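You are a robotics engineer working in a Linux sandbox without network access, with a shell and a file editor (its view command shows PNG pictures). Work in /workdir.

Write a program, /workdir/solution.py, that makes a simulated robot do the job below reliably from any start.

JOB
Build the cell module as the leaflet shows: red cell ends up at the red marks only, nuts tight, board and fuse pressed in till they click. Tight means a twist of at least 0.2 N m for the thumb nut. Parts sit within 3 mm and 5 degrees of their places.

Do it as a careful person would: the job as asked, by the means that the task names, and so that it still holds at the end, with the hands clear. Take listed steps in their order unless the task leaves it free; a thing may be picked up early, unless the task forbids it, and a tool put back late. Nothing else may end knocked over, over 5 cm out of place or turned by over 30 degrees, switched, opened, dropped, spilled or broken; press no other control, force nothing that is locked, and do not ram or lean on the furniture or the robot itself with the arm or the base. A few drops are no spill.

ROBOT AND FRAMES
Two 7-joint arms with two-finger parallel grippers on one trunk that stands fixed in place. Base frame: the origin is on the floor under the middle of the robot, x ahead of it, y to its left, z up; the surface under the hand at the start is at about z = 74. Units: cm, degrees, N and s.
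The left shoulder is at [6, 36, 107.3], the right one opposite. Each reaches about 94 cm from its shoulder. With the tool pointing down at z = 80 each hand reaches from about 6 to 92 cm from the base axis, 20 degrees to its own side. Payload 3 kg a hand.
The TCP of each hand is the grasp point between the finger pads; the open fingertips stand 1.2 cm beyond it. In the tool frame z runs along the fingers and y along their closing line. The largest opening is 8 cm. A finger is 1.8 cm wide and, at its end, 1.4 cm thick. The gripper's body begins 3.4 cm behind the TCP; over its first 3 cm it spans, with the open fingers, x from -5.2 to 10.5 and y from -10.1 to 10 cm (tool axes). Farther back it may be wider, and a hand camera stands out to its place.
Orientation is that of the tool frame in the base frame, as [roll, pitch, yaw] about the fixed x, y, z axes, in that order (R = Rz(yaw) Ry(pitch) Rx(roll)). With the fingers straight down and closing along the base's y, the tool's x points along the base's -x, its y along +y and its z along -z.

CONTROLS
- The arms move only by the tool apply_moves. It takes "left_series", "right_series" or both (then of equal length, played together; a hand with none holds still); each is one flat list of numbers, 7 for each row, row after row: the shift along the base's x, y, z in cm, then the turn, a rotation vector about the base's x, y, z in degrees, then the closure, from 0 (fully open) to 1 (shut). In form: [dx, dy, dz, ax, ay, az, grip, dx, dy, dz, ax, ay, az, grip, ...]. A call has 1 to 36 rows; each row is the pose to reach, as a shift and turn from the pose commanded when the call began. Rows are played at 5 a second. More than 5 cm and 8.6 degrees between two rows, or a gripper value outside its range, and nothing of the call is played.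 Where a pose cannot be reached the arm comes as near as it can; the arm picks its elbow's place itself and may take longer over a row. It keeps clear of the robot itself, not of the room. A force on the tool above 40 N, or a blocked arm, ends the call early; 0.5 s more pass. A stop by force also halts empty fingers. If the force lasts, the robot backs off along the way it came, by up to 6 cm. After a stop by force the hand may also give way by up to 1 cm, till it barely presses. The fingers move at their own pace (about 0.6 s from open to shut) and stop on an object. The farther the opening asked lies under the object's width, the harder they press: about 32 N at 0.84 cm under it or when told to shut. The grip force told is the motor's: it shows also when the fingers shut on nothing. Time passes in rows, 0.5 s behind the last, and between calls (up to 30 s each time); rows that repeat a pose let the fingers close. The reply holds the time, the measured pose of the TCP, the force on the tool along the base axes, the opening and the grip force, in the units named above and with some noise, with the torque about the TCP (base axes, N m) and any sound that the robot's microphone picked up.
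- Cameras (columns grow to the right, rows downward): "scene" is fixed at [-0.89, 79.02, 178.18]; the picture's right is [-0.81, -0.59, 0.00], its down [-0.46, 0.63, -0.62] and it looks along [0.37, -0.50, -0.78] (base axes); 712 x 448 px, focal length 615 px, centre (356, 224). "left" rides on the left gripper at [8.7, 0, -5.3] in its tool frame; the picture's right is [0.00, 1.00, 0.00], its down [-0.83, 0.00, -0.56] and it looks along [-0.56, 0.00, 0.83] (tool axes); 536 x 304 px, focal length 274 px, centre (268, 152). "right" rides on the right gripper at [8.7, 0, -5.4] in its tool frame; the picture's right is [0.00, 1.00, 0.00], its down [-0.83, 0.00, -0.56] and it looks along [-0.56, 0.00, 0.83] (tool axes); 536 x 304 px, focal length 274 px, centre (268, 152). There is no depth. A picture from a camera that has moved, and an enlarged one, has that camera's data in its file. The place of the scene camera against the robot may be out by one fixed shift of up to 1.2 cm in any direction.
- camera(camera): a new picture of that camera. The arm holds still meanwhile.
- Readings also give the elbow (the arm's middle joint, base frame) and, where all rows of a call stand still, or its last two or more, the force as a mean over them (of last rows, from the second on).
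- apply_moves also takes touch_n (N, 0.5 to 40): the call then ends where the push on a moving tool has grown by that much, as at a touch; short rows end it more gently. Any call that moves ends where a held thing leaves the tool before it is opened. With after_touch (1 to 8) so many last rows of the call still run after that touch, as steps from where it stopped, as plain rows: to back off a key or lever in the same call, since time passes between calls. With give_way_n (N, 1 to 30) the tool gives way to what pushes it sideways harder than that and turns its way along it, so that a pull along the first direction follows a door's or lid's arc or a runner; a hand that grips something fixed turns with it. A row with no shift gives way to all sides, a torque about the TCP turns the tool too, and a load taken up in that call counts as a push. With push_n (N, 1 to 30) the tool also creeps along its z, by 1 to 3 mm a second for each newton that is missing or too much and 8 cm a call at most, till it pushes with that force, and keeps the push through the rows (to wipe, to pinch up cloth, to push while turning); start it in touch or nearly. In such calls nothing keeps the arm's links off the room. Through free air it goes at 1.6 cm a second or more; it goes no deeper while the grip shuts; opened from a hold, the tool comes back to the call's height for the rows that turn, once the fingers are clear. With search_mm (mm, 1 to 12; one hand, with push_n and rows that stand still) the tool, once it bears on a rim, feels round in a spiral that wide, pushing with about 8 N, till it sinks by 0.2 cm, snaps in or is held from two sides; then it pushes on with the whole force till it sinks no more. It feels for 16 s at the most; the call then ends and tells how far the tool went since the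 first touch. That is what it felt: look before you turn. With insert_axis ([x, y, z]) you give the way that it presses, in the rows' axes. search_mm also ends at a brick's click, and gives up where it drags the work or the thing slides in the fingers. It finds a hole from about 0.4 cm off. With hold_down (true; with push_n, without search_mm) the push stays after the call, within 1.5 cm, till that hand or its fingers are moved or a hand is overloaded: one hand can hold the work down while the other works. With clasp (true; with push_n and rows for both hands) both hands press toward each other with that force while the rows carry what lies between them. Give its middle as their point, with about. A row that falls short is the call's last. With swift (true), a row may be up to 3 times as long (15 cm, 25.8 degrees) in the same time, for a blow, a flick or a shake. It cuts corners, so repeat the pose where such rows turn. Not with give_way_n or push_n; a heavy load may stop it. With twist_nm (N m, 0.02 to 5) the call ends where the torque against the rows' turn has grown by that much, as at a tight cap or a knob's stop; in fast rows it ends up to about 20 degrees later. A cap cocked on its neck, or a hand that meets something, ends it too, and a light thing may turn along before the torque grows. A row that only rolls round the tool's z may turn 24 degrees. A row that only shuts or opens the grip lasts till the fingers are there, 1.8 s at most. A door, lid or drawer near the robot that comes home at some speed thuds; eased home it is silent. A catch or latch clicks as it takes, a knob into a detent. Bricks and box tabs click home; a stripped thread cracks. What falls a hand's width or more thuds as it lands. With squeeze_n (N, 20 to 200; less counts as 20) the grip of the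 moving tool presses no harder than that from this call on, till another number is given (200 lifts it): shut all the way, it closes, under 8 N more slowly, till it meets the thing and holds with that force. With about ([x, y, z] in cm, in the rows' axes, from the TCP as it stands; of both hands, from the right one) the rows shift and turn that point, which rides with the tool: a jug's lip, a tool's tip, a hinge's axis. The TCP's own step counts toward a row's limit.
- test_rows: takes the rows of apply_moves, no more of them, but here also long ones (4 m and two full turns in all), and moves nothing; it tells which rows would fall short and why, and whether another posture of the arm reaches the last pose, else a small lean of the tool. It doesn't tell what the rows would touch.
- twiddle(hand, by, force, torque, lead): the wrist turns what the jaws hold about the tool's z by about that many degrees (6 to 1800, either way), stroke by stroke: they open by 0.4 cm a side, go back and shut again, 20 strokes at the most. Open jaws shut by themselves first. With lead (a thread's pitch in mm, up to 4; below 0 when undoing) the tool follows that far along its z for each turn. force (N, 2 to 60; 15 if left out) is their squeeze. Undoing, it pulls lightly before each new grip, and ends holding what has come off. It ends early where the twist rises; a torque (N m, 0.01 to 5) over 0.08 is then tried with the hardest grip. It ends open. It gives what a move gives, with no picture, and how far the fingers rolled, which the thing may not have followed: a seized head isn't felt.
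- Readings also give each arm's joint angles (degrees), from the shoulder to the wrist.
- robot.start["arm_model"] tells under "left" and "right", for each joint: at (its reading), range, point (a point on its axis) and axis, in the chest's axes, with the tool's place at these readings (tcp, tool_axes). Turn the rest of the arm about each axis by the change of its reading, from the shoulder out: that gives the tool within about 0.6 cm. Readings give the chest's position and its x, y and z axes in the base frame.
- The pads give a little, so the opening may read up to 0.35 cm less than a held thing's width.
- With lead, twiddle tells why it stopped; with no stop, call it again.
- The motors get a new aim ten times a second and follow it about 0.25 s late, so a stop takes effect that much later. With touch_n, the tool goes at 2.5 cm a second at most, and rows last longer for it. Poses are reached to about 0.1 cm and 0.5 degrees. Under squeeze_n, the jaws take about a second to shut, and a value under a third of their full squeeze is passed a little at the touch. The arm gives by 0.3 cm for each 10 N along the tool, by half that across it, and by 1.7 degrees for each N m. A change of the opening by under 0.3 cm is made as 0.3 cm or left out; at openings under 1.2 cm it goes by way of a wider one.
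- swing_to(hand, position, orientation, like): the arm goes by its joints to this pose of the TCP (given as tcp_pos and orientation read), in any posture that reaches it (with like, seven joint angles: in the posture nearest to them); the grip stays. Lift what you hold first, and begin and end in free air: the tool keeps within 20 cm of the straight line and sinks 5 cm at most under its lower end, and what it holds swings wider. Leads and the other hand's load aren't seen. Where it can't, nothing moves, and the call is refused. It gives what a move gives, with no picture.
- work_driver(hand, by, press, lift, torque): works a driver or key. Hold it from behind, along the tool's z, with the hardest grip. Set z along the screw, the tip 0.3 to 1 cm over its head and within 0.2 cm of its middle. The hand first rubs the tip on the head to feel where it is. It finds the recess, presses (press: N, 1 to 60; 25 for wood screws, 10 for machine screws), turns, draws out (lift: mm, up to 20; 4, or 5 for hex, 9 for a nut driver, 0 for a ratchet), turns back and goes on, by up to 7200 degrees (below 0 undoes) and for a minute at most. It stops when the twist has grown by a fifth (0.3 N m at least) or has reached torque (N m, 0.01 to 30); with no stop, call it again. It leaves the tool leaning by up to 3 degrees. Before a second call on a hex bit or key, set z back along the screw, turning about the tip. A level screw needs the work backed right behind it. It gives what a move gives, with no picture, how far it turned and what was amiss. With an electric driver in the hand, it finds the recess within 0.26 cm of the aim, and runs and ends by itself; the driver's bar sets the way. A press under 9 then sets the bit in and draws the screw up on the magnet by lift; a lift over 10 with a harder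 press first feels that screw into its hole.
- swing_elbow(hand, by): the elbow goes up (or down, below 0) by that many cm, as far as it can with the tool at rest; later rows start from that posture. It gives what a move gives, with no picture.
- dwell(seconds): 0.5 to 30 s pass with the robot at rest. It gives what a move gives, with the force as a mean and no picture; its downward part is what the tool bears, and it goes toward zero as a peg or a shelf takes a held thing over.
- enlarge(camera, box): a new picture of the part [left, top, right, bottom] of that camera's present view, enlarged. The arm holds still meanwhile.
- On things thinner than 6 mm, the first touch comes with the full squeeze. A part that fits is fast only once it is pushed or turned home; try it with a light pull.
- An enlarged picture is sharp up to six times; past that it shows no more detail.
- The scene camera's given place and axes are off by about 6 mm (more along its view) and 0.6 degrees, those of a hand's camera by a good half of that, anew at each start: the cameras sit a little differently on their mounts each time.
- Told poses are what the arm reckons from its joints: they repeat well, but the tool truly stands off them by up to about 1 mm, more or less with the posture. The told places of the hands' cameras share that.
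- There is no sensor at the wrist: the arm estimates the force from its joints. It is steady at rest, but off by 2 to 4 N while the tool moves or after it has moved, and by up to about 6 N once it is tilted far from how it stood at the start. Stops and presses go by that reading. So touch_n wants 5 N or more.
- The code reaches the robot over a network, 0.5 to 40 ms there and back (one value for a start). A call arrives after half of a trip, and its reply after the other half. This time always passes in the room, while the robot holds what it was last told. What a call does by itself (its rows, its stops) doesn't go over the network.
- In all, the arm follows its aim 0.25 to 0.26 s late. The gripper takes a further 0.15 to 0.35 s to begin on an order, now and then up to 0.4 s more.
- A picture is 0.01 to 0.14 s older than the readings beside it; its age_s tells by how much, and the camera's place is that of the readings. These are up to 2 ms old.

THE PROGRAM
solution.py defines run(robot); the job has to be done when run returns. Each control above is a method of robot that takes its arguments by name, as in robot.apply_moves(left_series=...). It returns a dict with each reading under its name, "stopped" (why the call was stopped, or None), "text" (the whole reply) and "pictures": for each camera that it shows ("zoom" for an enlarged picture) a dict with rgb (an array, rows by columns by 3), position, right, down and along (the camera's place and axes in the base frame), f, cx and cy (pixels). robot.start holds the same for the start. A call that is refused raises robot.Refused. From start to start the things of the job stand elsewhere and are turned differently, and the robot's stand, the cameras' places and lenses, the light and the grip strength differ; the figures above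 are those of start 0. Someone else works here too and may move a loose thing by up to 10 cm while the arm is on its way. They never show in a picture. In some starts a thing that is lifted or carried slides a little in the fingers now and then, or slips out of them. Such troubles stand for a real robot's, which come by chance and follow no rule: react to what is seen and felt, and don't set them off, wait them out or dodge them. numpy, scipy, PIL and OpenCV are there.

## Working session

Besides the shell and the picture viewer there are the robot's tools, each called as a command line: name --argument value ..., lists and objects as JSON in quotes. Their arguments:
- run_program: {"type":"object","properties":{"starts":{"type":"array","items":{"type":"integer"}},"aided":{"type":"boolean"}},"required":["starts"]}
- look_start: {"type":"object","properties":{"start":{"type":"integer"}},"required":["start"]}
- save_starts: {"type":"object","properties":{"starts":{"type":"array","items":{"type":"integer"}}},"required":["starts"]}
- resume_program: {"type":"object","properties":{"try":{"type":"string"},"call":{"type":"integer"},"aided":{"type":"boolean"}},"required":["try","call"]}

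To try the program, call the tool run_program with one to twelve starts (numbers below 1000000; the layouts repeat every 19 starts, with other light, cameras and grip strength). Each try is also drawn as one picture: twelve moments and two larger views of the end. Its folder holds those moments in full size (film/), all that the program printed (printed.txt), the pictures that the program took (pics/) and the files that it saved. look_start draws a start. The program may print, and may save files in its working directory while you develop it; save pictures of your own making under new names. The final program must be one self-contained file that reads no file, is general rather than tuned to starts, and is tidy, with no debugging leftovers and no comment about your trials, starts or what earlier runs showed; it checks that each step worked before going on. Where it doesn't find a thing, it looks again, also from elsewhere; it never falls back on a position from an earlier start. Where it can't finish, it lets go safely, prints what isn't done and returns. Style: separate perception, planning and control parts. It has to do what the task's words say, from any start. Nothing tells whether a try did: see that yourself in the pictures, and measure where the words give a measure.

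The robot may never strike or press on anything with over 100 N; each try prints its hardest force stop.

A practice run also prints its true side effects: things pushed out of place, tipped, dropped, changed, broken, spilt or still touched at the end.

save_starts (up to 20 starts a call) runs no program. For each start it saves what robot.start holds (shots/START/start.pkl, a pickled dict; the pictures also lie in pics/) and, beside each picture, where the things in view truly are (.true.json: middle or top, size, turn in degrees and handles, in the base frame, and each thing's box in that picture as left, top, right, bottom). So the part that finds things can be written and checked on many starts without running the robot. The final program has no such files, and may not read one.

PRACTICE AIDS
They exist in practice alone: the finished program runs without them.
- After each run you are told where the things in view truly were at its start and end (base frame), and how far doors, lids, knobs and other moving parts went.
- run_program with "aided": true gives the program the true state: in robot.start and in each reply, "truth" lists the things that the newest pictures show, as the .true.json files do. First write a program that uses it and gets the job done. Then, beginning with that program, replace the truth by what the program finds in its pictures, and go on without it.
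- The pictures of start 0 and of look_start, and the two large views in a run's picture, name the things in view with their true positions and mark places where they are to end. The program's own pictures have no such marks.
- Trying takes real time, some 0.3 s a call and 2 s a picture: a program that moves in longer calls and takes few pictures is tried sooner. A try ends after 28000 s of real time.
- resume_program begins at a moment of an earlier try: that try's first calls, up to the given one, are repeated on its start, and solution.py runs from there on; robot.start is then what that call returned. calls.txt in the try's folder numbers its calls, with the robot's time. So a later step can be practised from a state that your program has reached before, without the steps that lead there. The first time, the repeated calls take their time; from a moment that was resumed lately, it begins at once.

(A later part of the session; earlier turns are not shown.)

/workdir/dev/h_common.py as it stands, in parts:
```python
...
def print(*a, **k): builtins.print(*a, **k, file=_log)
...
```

View /workdir/v/ends092.png

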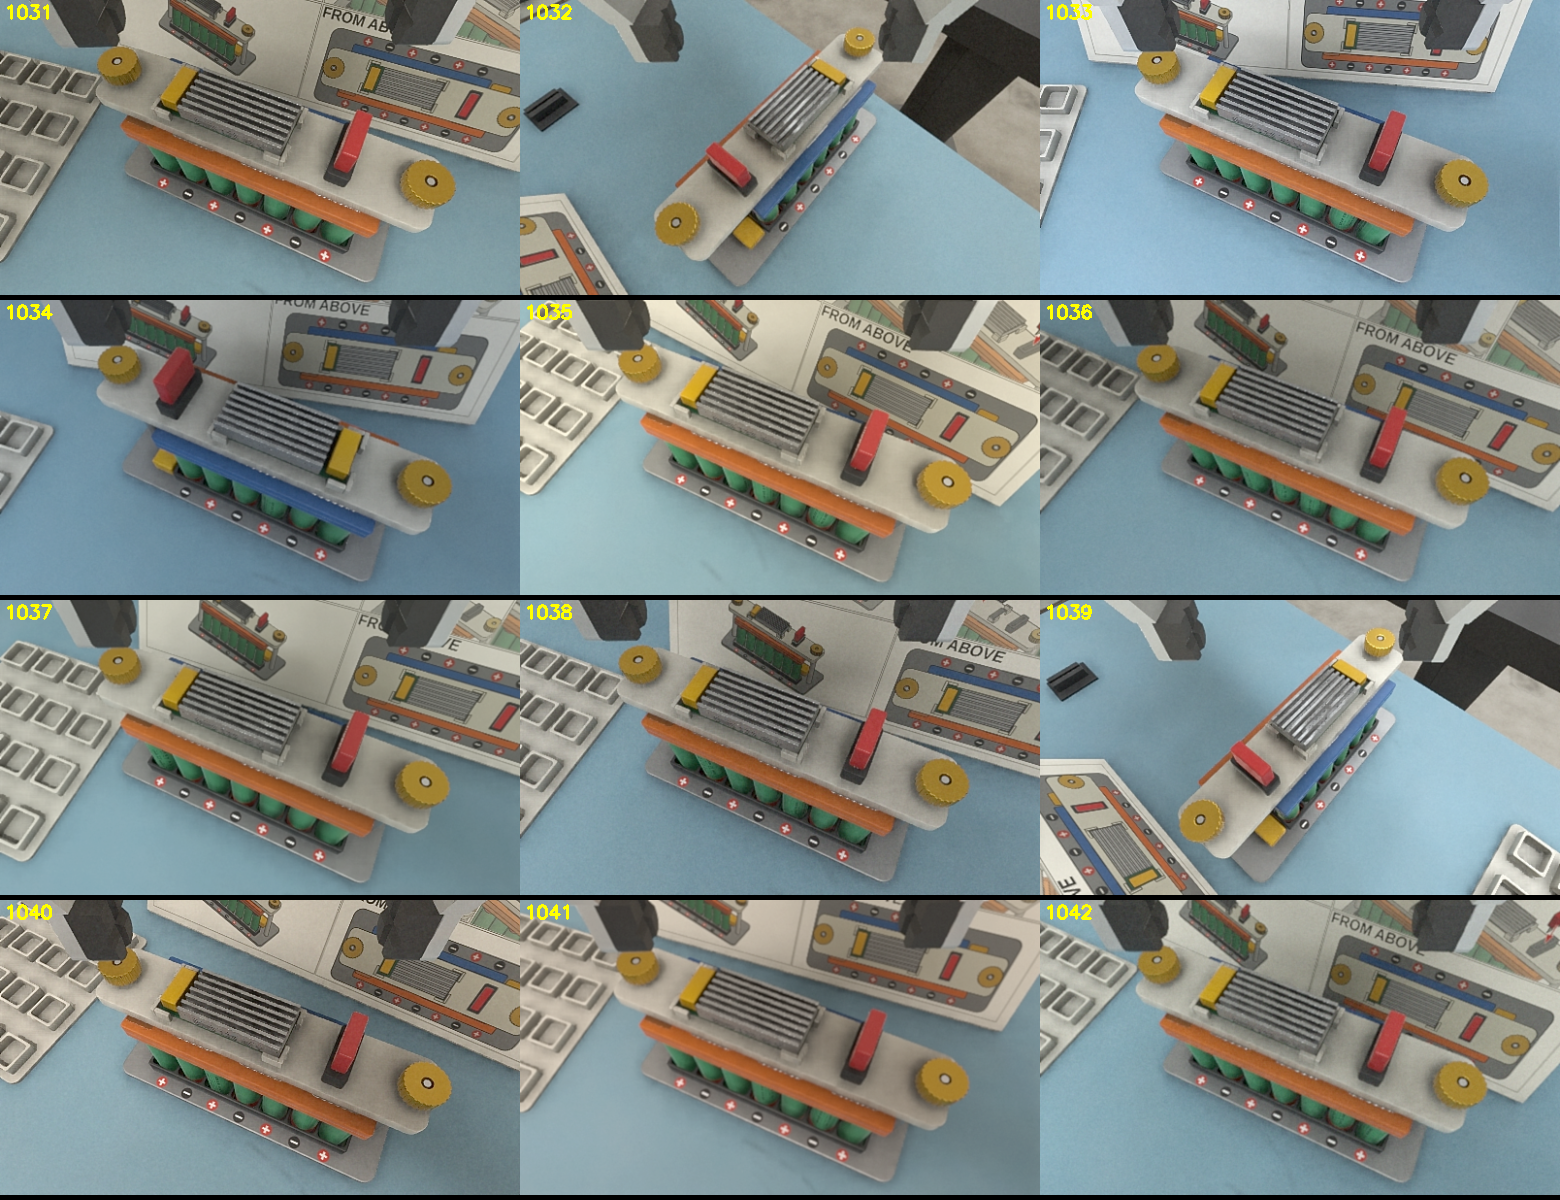

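View /workdir/v/polar092.png

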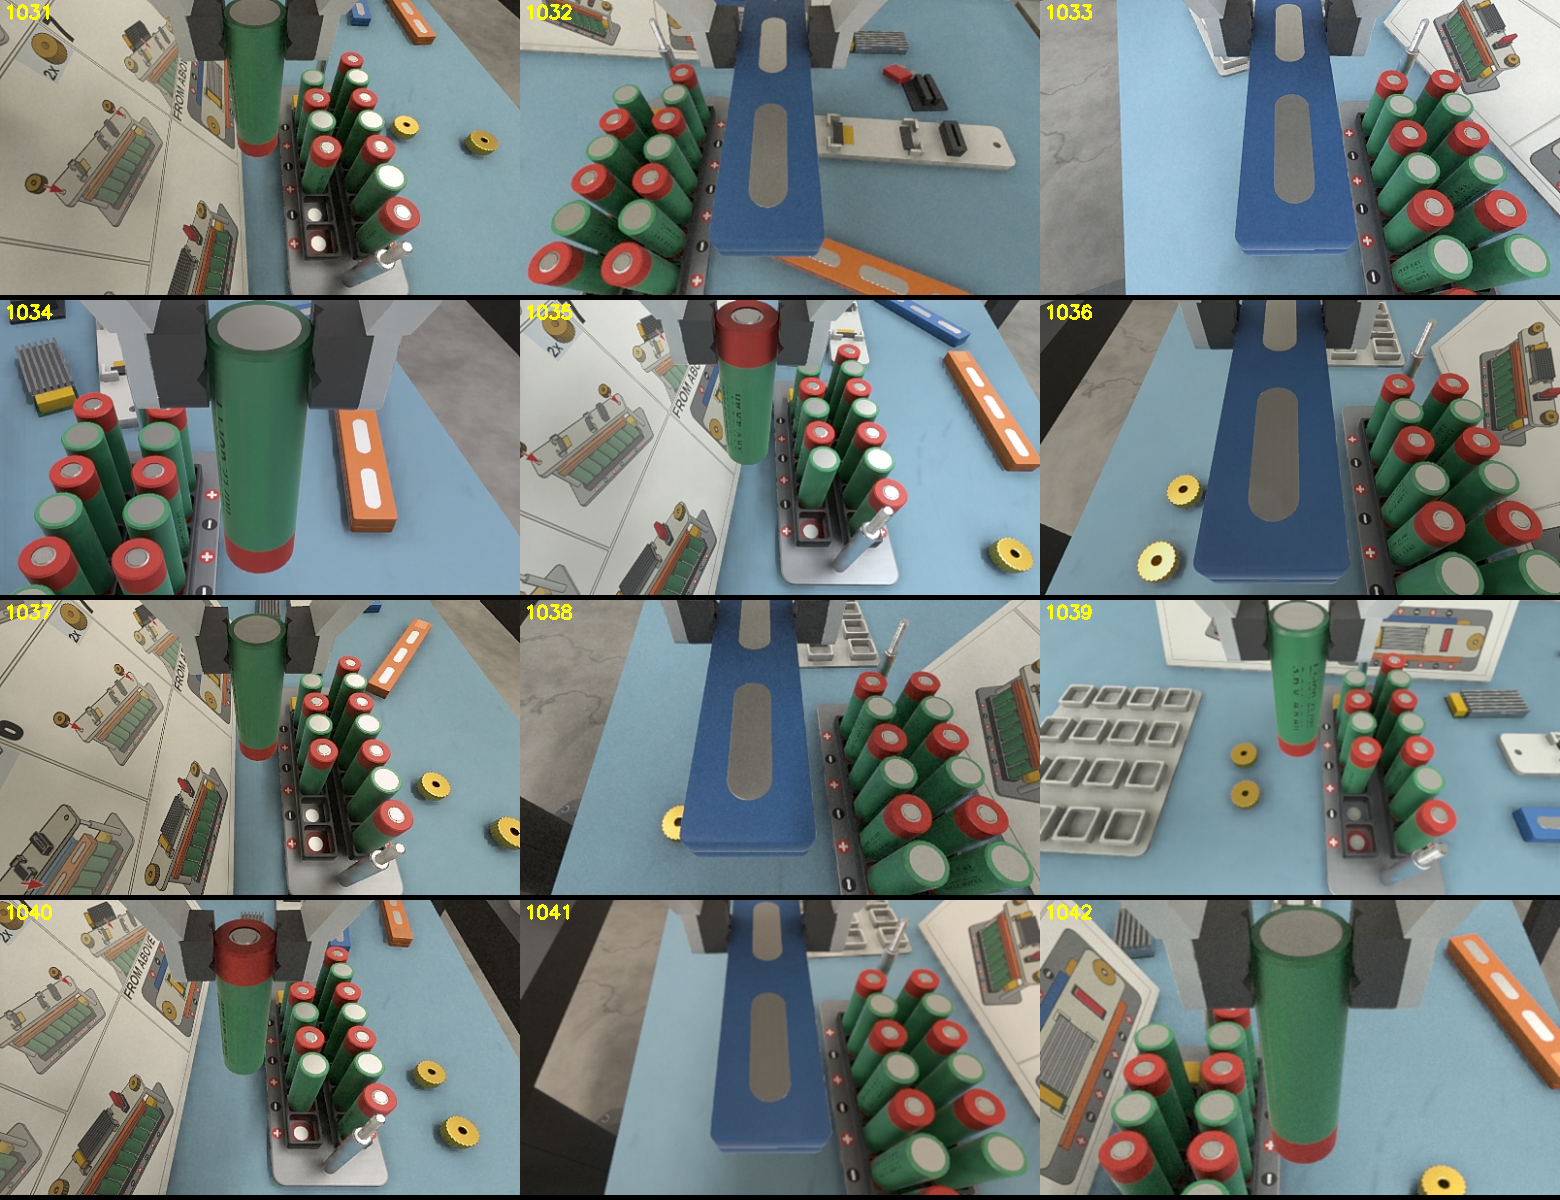

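```bash
cd /workdir; ls runs/092_start1032; head -5 runs/092_start1032/calls.txt | cut -c1-300; for d in runs/092_*; do echo $d $(grep -c -i "snap" $d/calls.txt) $(grep -c -i "thud" $d/calls.txt) $(grep -c -i "crack" $d/calls.txt); done
```

```text
calls.txt
film
film.png
pics
printed.txt
solution.py
1 0.0 s test_rows
2 2.1 s apply_moves
3 2.2 s camera
4 2.2 s test_rows
5 4.3 s apply_moves
runs/092_start1031 0 0 0
runs/092_start1032 0 0 0
runs/092_start1033 0 0 0
runs/092_start1034 0 0 0
runs/092_start1035 0 0 0
runs/092_start1036 0 0 0
runs/092_start1037 0 0 0
runs/092_start1038 0 0 0
runs/092_start1039 0 0 0
runs/092_start1040 0 0 0
runs/092_start1041 0 0 0
runs/092_start1042 0 0 0
```

```bash
cd /workdir
cat > /tmp/m.py <<'EOF'
import numpy as np
D={
1031:((64.5,.7,-94),dict(long=(62.6,.8,-93),short=(66.5,1.8,-94),bar=(64.5,.7,-94),n1=(63.8,-9.5),n2=(65.1,10.9),board=(64.7,2.7,-94))),
1032:((54.9,-6.1,6),dict(long=(55.1,-8.0,5),short=(53.5,-4.2,5),bar=(54.9,-6.0,5))),
1033:((62.2,-1.0,-109),dict(long=(60.4,-.4,-109),short=(64.5,-.5,71),bar=(62.3,-.9,-109))),
1034:((59.1,-10.0,75),dict(long=(60.9,-10.5,75),short=(56.9,-10.7,75),bar=(59.0,-10.1,75))),
1035:((60.4,-12.4,-83),dict(long=(58.5,-12.6,-83),short=(62.2,-10.9,97),bar=(60.4,-12.3,-83),n1=(61.7,-22.5),n2=(59.1,-2.3),board=(60.2,-10.3,-83))),
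1036:((56.5,.7,-88),dict(long=(54.6,.7,-88),short=(58.5,2.0,-88))),
1037:((59.1,-5.4,-93),dict(long=(57.2,-5.3,-93),short=(61.1,-4.3,87),bar=(59.1,-5.4,-93),n1=(58.6,-15.6))),
1038:((64.9,-13.7,-94),dict(long=(63.1,-13.5,-95),short=(67.0,-12.6,85),bar=(65.0,-13.6,-94),n1=(64.1,-23.8),n2=(65.7,-3.5),board=(65.2,-11.6,-94),fuse=(64.7,-19.2,-95))),
1039:((53.4,-3.6,2),dict(long=(53.5,-5.5,2),short=(52.1,-1.7,2),bar=(53.4,-3.5,2))),
1040:((46.4,-4.3,-85),dict(long=(44.5,-4.4,-86),short=(48.3,-2.9,-86),bar=(46.4,-4.2,-86),n1=(47.2,-14.5),n2=(45.6,5.9),board=(46.3,-2.2,-86),fuse=(47.0,-9.8,94))),
1041:((52.1,-6.9,-94),dict(long=(50.1,-6.7,-94),short=(54.1,-5.8,-94),bar=(52.1,-6.8,-94),n1=(51.4,-17.0),n2=(52.7,3.3),board=(52.2,-4.8,-94),fuse=(51.8,-12.4,-94))),
1042:((66.4,-16.8,-87),dict(long=(64.5,-16.9,-87),short=(68.3,-15.5,93),bar=(66.5,-16.8,-87),n1=(66.9,-27.0),n2=(65.9,-6.6),board=(66.4,-14.8,-87),fuse=(66.8,-22.4,-87)))}
R={}
for s,((x,y,a),P) in D.items():
    c,n=np.cos(np.radians(a)),np.sin(np.radians(a))
    for k,p in P.items():
        dx,dy=p[0]-x,p[1]-y
        R.setdefault(k,[]).append((c*dx+n*dy,-n*dx+c*dy,((p[2]-a+90)%180-90) if len(p)>2 else 0))
for k,v in R.items():
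    v=np.array(v);print(k,len(v),'min',v.min(0).round(2),'max',v.max(0).round(2))
EOF
python3 /tmp/m.py; grep -n "Seat(" src/*.py | cut -c1-200; ls runs/092_start1032/pics | head -5; for s in 1032 1035 1040 1042; do echo $s $(grep dwell runs/092_start$s/calls.txt | cut -d' ' -f1); done
```

```text
long 12 min [-0.07 -2.01 -1.  ] max [ 0.03 -1.81  1.  ]
short 12 min [-1.27  1.92 -1.  ] max [-1.19  2.04  0.  ]
bar 11 min [-0.13 -0.01 -1.  ] max [0.01 0.1  0.  ]
n1 7 min [10.12 -0.09  0.  ] max [10.23  0.06  0.  ]
n2 6 min [-10.23  -0.11   0.  ] max [-10.18   0.09   0.  ]
board 6 min [-2.12 -0.05 -1.  ] max [-2.    0.15  0.  ]
fuse 4 min [ 5.5   0.08 -1.  ] max [5.61 0.18 0.  ]
src/50_plan.py:337:class Seat(namedtuple("Seat", "name kind support relative entry catch", defaults=[0.0])):
src/50_plan.py:362:IN_STAND = Seat("fuse in its stand", FUSE, STAND, shift(z=STAND_TOP), BLADE_LENGTH)
src/50_plan.py:368:    cells = [Seat(f"cell {round(x / PITCH) + 4} of the {'long' if y < 0 else 'short'} row", CELL, BASE,
src/50_plan.py:374:        Seat("blue strip", SHORT_STRIP, BASE, shift(-PITCH / 2, ROW_Y, strip_z), 0.6),
src/50_plan.py:375:        Seat("orange strip", LONG_STRIP, BASE, shift(0.0, -ROW_Y, strip_z), 0.6),
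src/50_plan.py:376:        Seat("clamp bar", BAR, BASE, shift(z=BAR_Z), STUD_TOP - BAR_Z),
src/50_plan.py:377:        Seat("first nut", NUT, BAR, shift(-STUD_X, 0.0, BAR_HEIGHT), STUD_TOP - nut_z, 0.6),
src/50_plan.py:378:        Seat("second nut", NUT, BAR, shift(STUD_X, 0.0, BAR_HEIGHT), STUD_TOP - nut_z, 0.6),
src/50_plan.py:379:        Seat("board", BOARD, BAR, shift(BOARD_X, 0.0, PAD_TOP), 0.6, 0.15),
src/50_plan.py:380:        Seat("fuse", FUSE, BAR, shift(HOLDER_X, 0.0, HOLDER_TOP) @ turn(z=90), BLADE_LENGTH, 0.5)]
000_left.json
000_left.png
000_right.json
000_right.png
000_scene.json
1032 501
1035 541 755
1040 246 249 290 293 380 383 666 749 752 994 997
1042 661 733
```

```bash
cd /workdir; for p in "1032 484 502" "1035 524 542" "1040 650 667" "1042 716 734"; do set -- $p; echo == $1; sed -n "$2,$3p" runs/092_start$1/calls.txt | awk '{printf "%s:%s ", $1, $4}'; echo; done; ls runs/092_start1032/pics | wc -l; ls runs/092_start1032/pics | tail -4; cat dev/polar.py
```

```text
== 1032
484:test_rows 485:apply_moves 486:apply_moves 487:swing_to 488:test_rows 489:test_rows 490:apply_moves 491:camera 492:enlarge 493:test_rows 494:apply_moves 495:apply_moves 496:apply_moves 497:apply_moves 498:apply_moves 499:apply_moves 500:apply_moves 501:dwell 502:test_rows 
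== 1035
524:enlarge 525:test_rows 526:apply_moves 527:enlarge 528:test_rows 529:test_rows 530:apply_moves 531:camera 532:enlarge 533:test_rows 534:apply_moves 535:apply_moves 536:apply_moves 537:apply_moves 538:apply_moves 539:apply_moves 540:apply_moves 541:dwell 542:test_rows 
== 1040
650:test_rows 651:apply_moves 652:enlarge 653:test_rows 654:test_rows 655:apply_moves 656:camera 657:enlarge 658:test_rows 659:apply_moves 660:apply_moves 661:apply_moves 662:apply_moves 663:apply_moves 664:apply_moves 665:apply_moves 666:dwell 667:test_rows 
== 1042
716:apply_moves 717:camera 718:enlarge 719:test_rows 720:apply_moves 721:enlarge 722:test_rows 723:apply_moves 724:enlarge 725:test_rows 726:apply_moves 727:apply_moves 728:apply_moves 729:apply_moves 730:apply_moves 731:apply_moves 732:apply_moves 733:dwell 734:test_rows 
344
864_zoom.json
864_zoom.png
868_zoom.json
868_zoom.png
import sys,glob,cv2,numpy as np,os,json
ims=[]
for d in sorted(glob.glob('/workdir/runs/%s_*'%sys.argv[1])):
    fs=[f for f in sorted(glob.glob(d+'/pics/*.png'),key=lambda f:int(os.path.basename(f).split('_')[0])) if 'zoom' in f]
    best=(0,fs[-1])
    for k,f in enumerate(fs):
        if k<60: continue
        im=cv2.imread(f).astype(float)+14;h,w=im.shape[:2]
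        b,g,r=np.log(im).transpose(2,0,1)
        red=((r-g>.7)&(r-b>.7)&(abs(g-b)<.25)).astype(np.uint8);green=((g-r>.35)&(g-b>.15))
        n,_,st,_=cv2.connectedComponentsWithStats(red)
        a=st[1:,4]; big=a[(a>h*w*.0012)&(a<h*w*.03)]
        s=min(len(big),7)+min(green.mean(),.08)*5+k*1e-3
        if green.mean()>.03 and s>best[0]: best=(s,f)
    im=cv2.imread(best[1]);im=(255*(im/255.)**.75).astype(np.uint8)[::-1,::-1];s=min(520/im.shape[1],300/im.shape[0]);im=cv2.resize(im,None,fx=s,fy=s,interpolation=cv2.INTER_AREA)
    c=np.zeros((300,520,3),np.uint8);c[:im.shape[0],:im.shape[1]]=im;cv2.putText(c,d.split('start')[1],(4,18),0,.6,(0,255,255),2);ims.append(c)
while len(ims)%3: ims.append(ims[0]*0)
cv2.imwrite('/workdir/v/a.png',np.vstack([np.hstack(ims[i:i+3]) for i in range(0,len(ims),3)]))
```

```bash
cd /workdir; cat > /tmp/p.py <<'EOF'
import glob,os,cv2,numpy as np
rows=[]
for s,c in ((1032,501),(1035,541),(1040,666),(1042,733)):
    d='runs/092_start%d'%s
    calls=[l.split() for l in open(d+'/calls.txt')]
    fs=sorted(glob.glob(d+'/pics/*.png'),key=lambda f:int(os.path.basename(f).split('_')[0]))
    nums=[int(os.path.basename(f).split('_')[0]) for f in fs]
    print(s,len(calls),nums[-1],len(fs),sum(x[3] in('camera','enlarge') for x in calls))
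    pc=[int(x[0]) for x in calls if x[3] in('camera','enlarge')]
    own=[f for f,n in zip(fs,nums) if n>0]
    m=dict(zip(pc,own))
    before=[k for k in pc if k<c and calls[k-1][3]=='camera'][-1]
    after=[k for k in pc if k>c]
    # the last overview before and after
    prev=[k for k in pc if k<c][-1]
    pick=[before,prev,after[3],after[4]]
    ims=[]
    for k in pick:
        im=cv2.imread(m[k]);im=(255*(im/255.)**.75).astype(np.uint8)[::-1,::-1];im=cv2.resize(im,(440,250));cv2.putText(im,'%d call %d'%(s,k),(4,18),0,.6,(0,255,255),2);ims.append(im)
    rows.append(np.hstack(ims))
cv2.imwrite('v/a.png',np.vstack(rows))
EOF
python3 /tmp/p.py
```

```text
1032 820 868 172 169
1035 855 906 179 176
1040 1077 1132 221 218
1042 828 878 173 170
```

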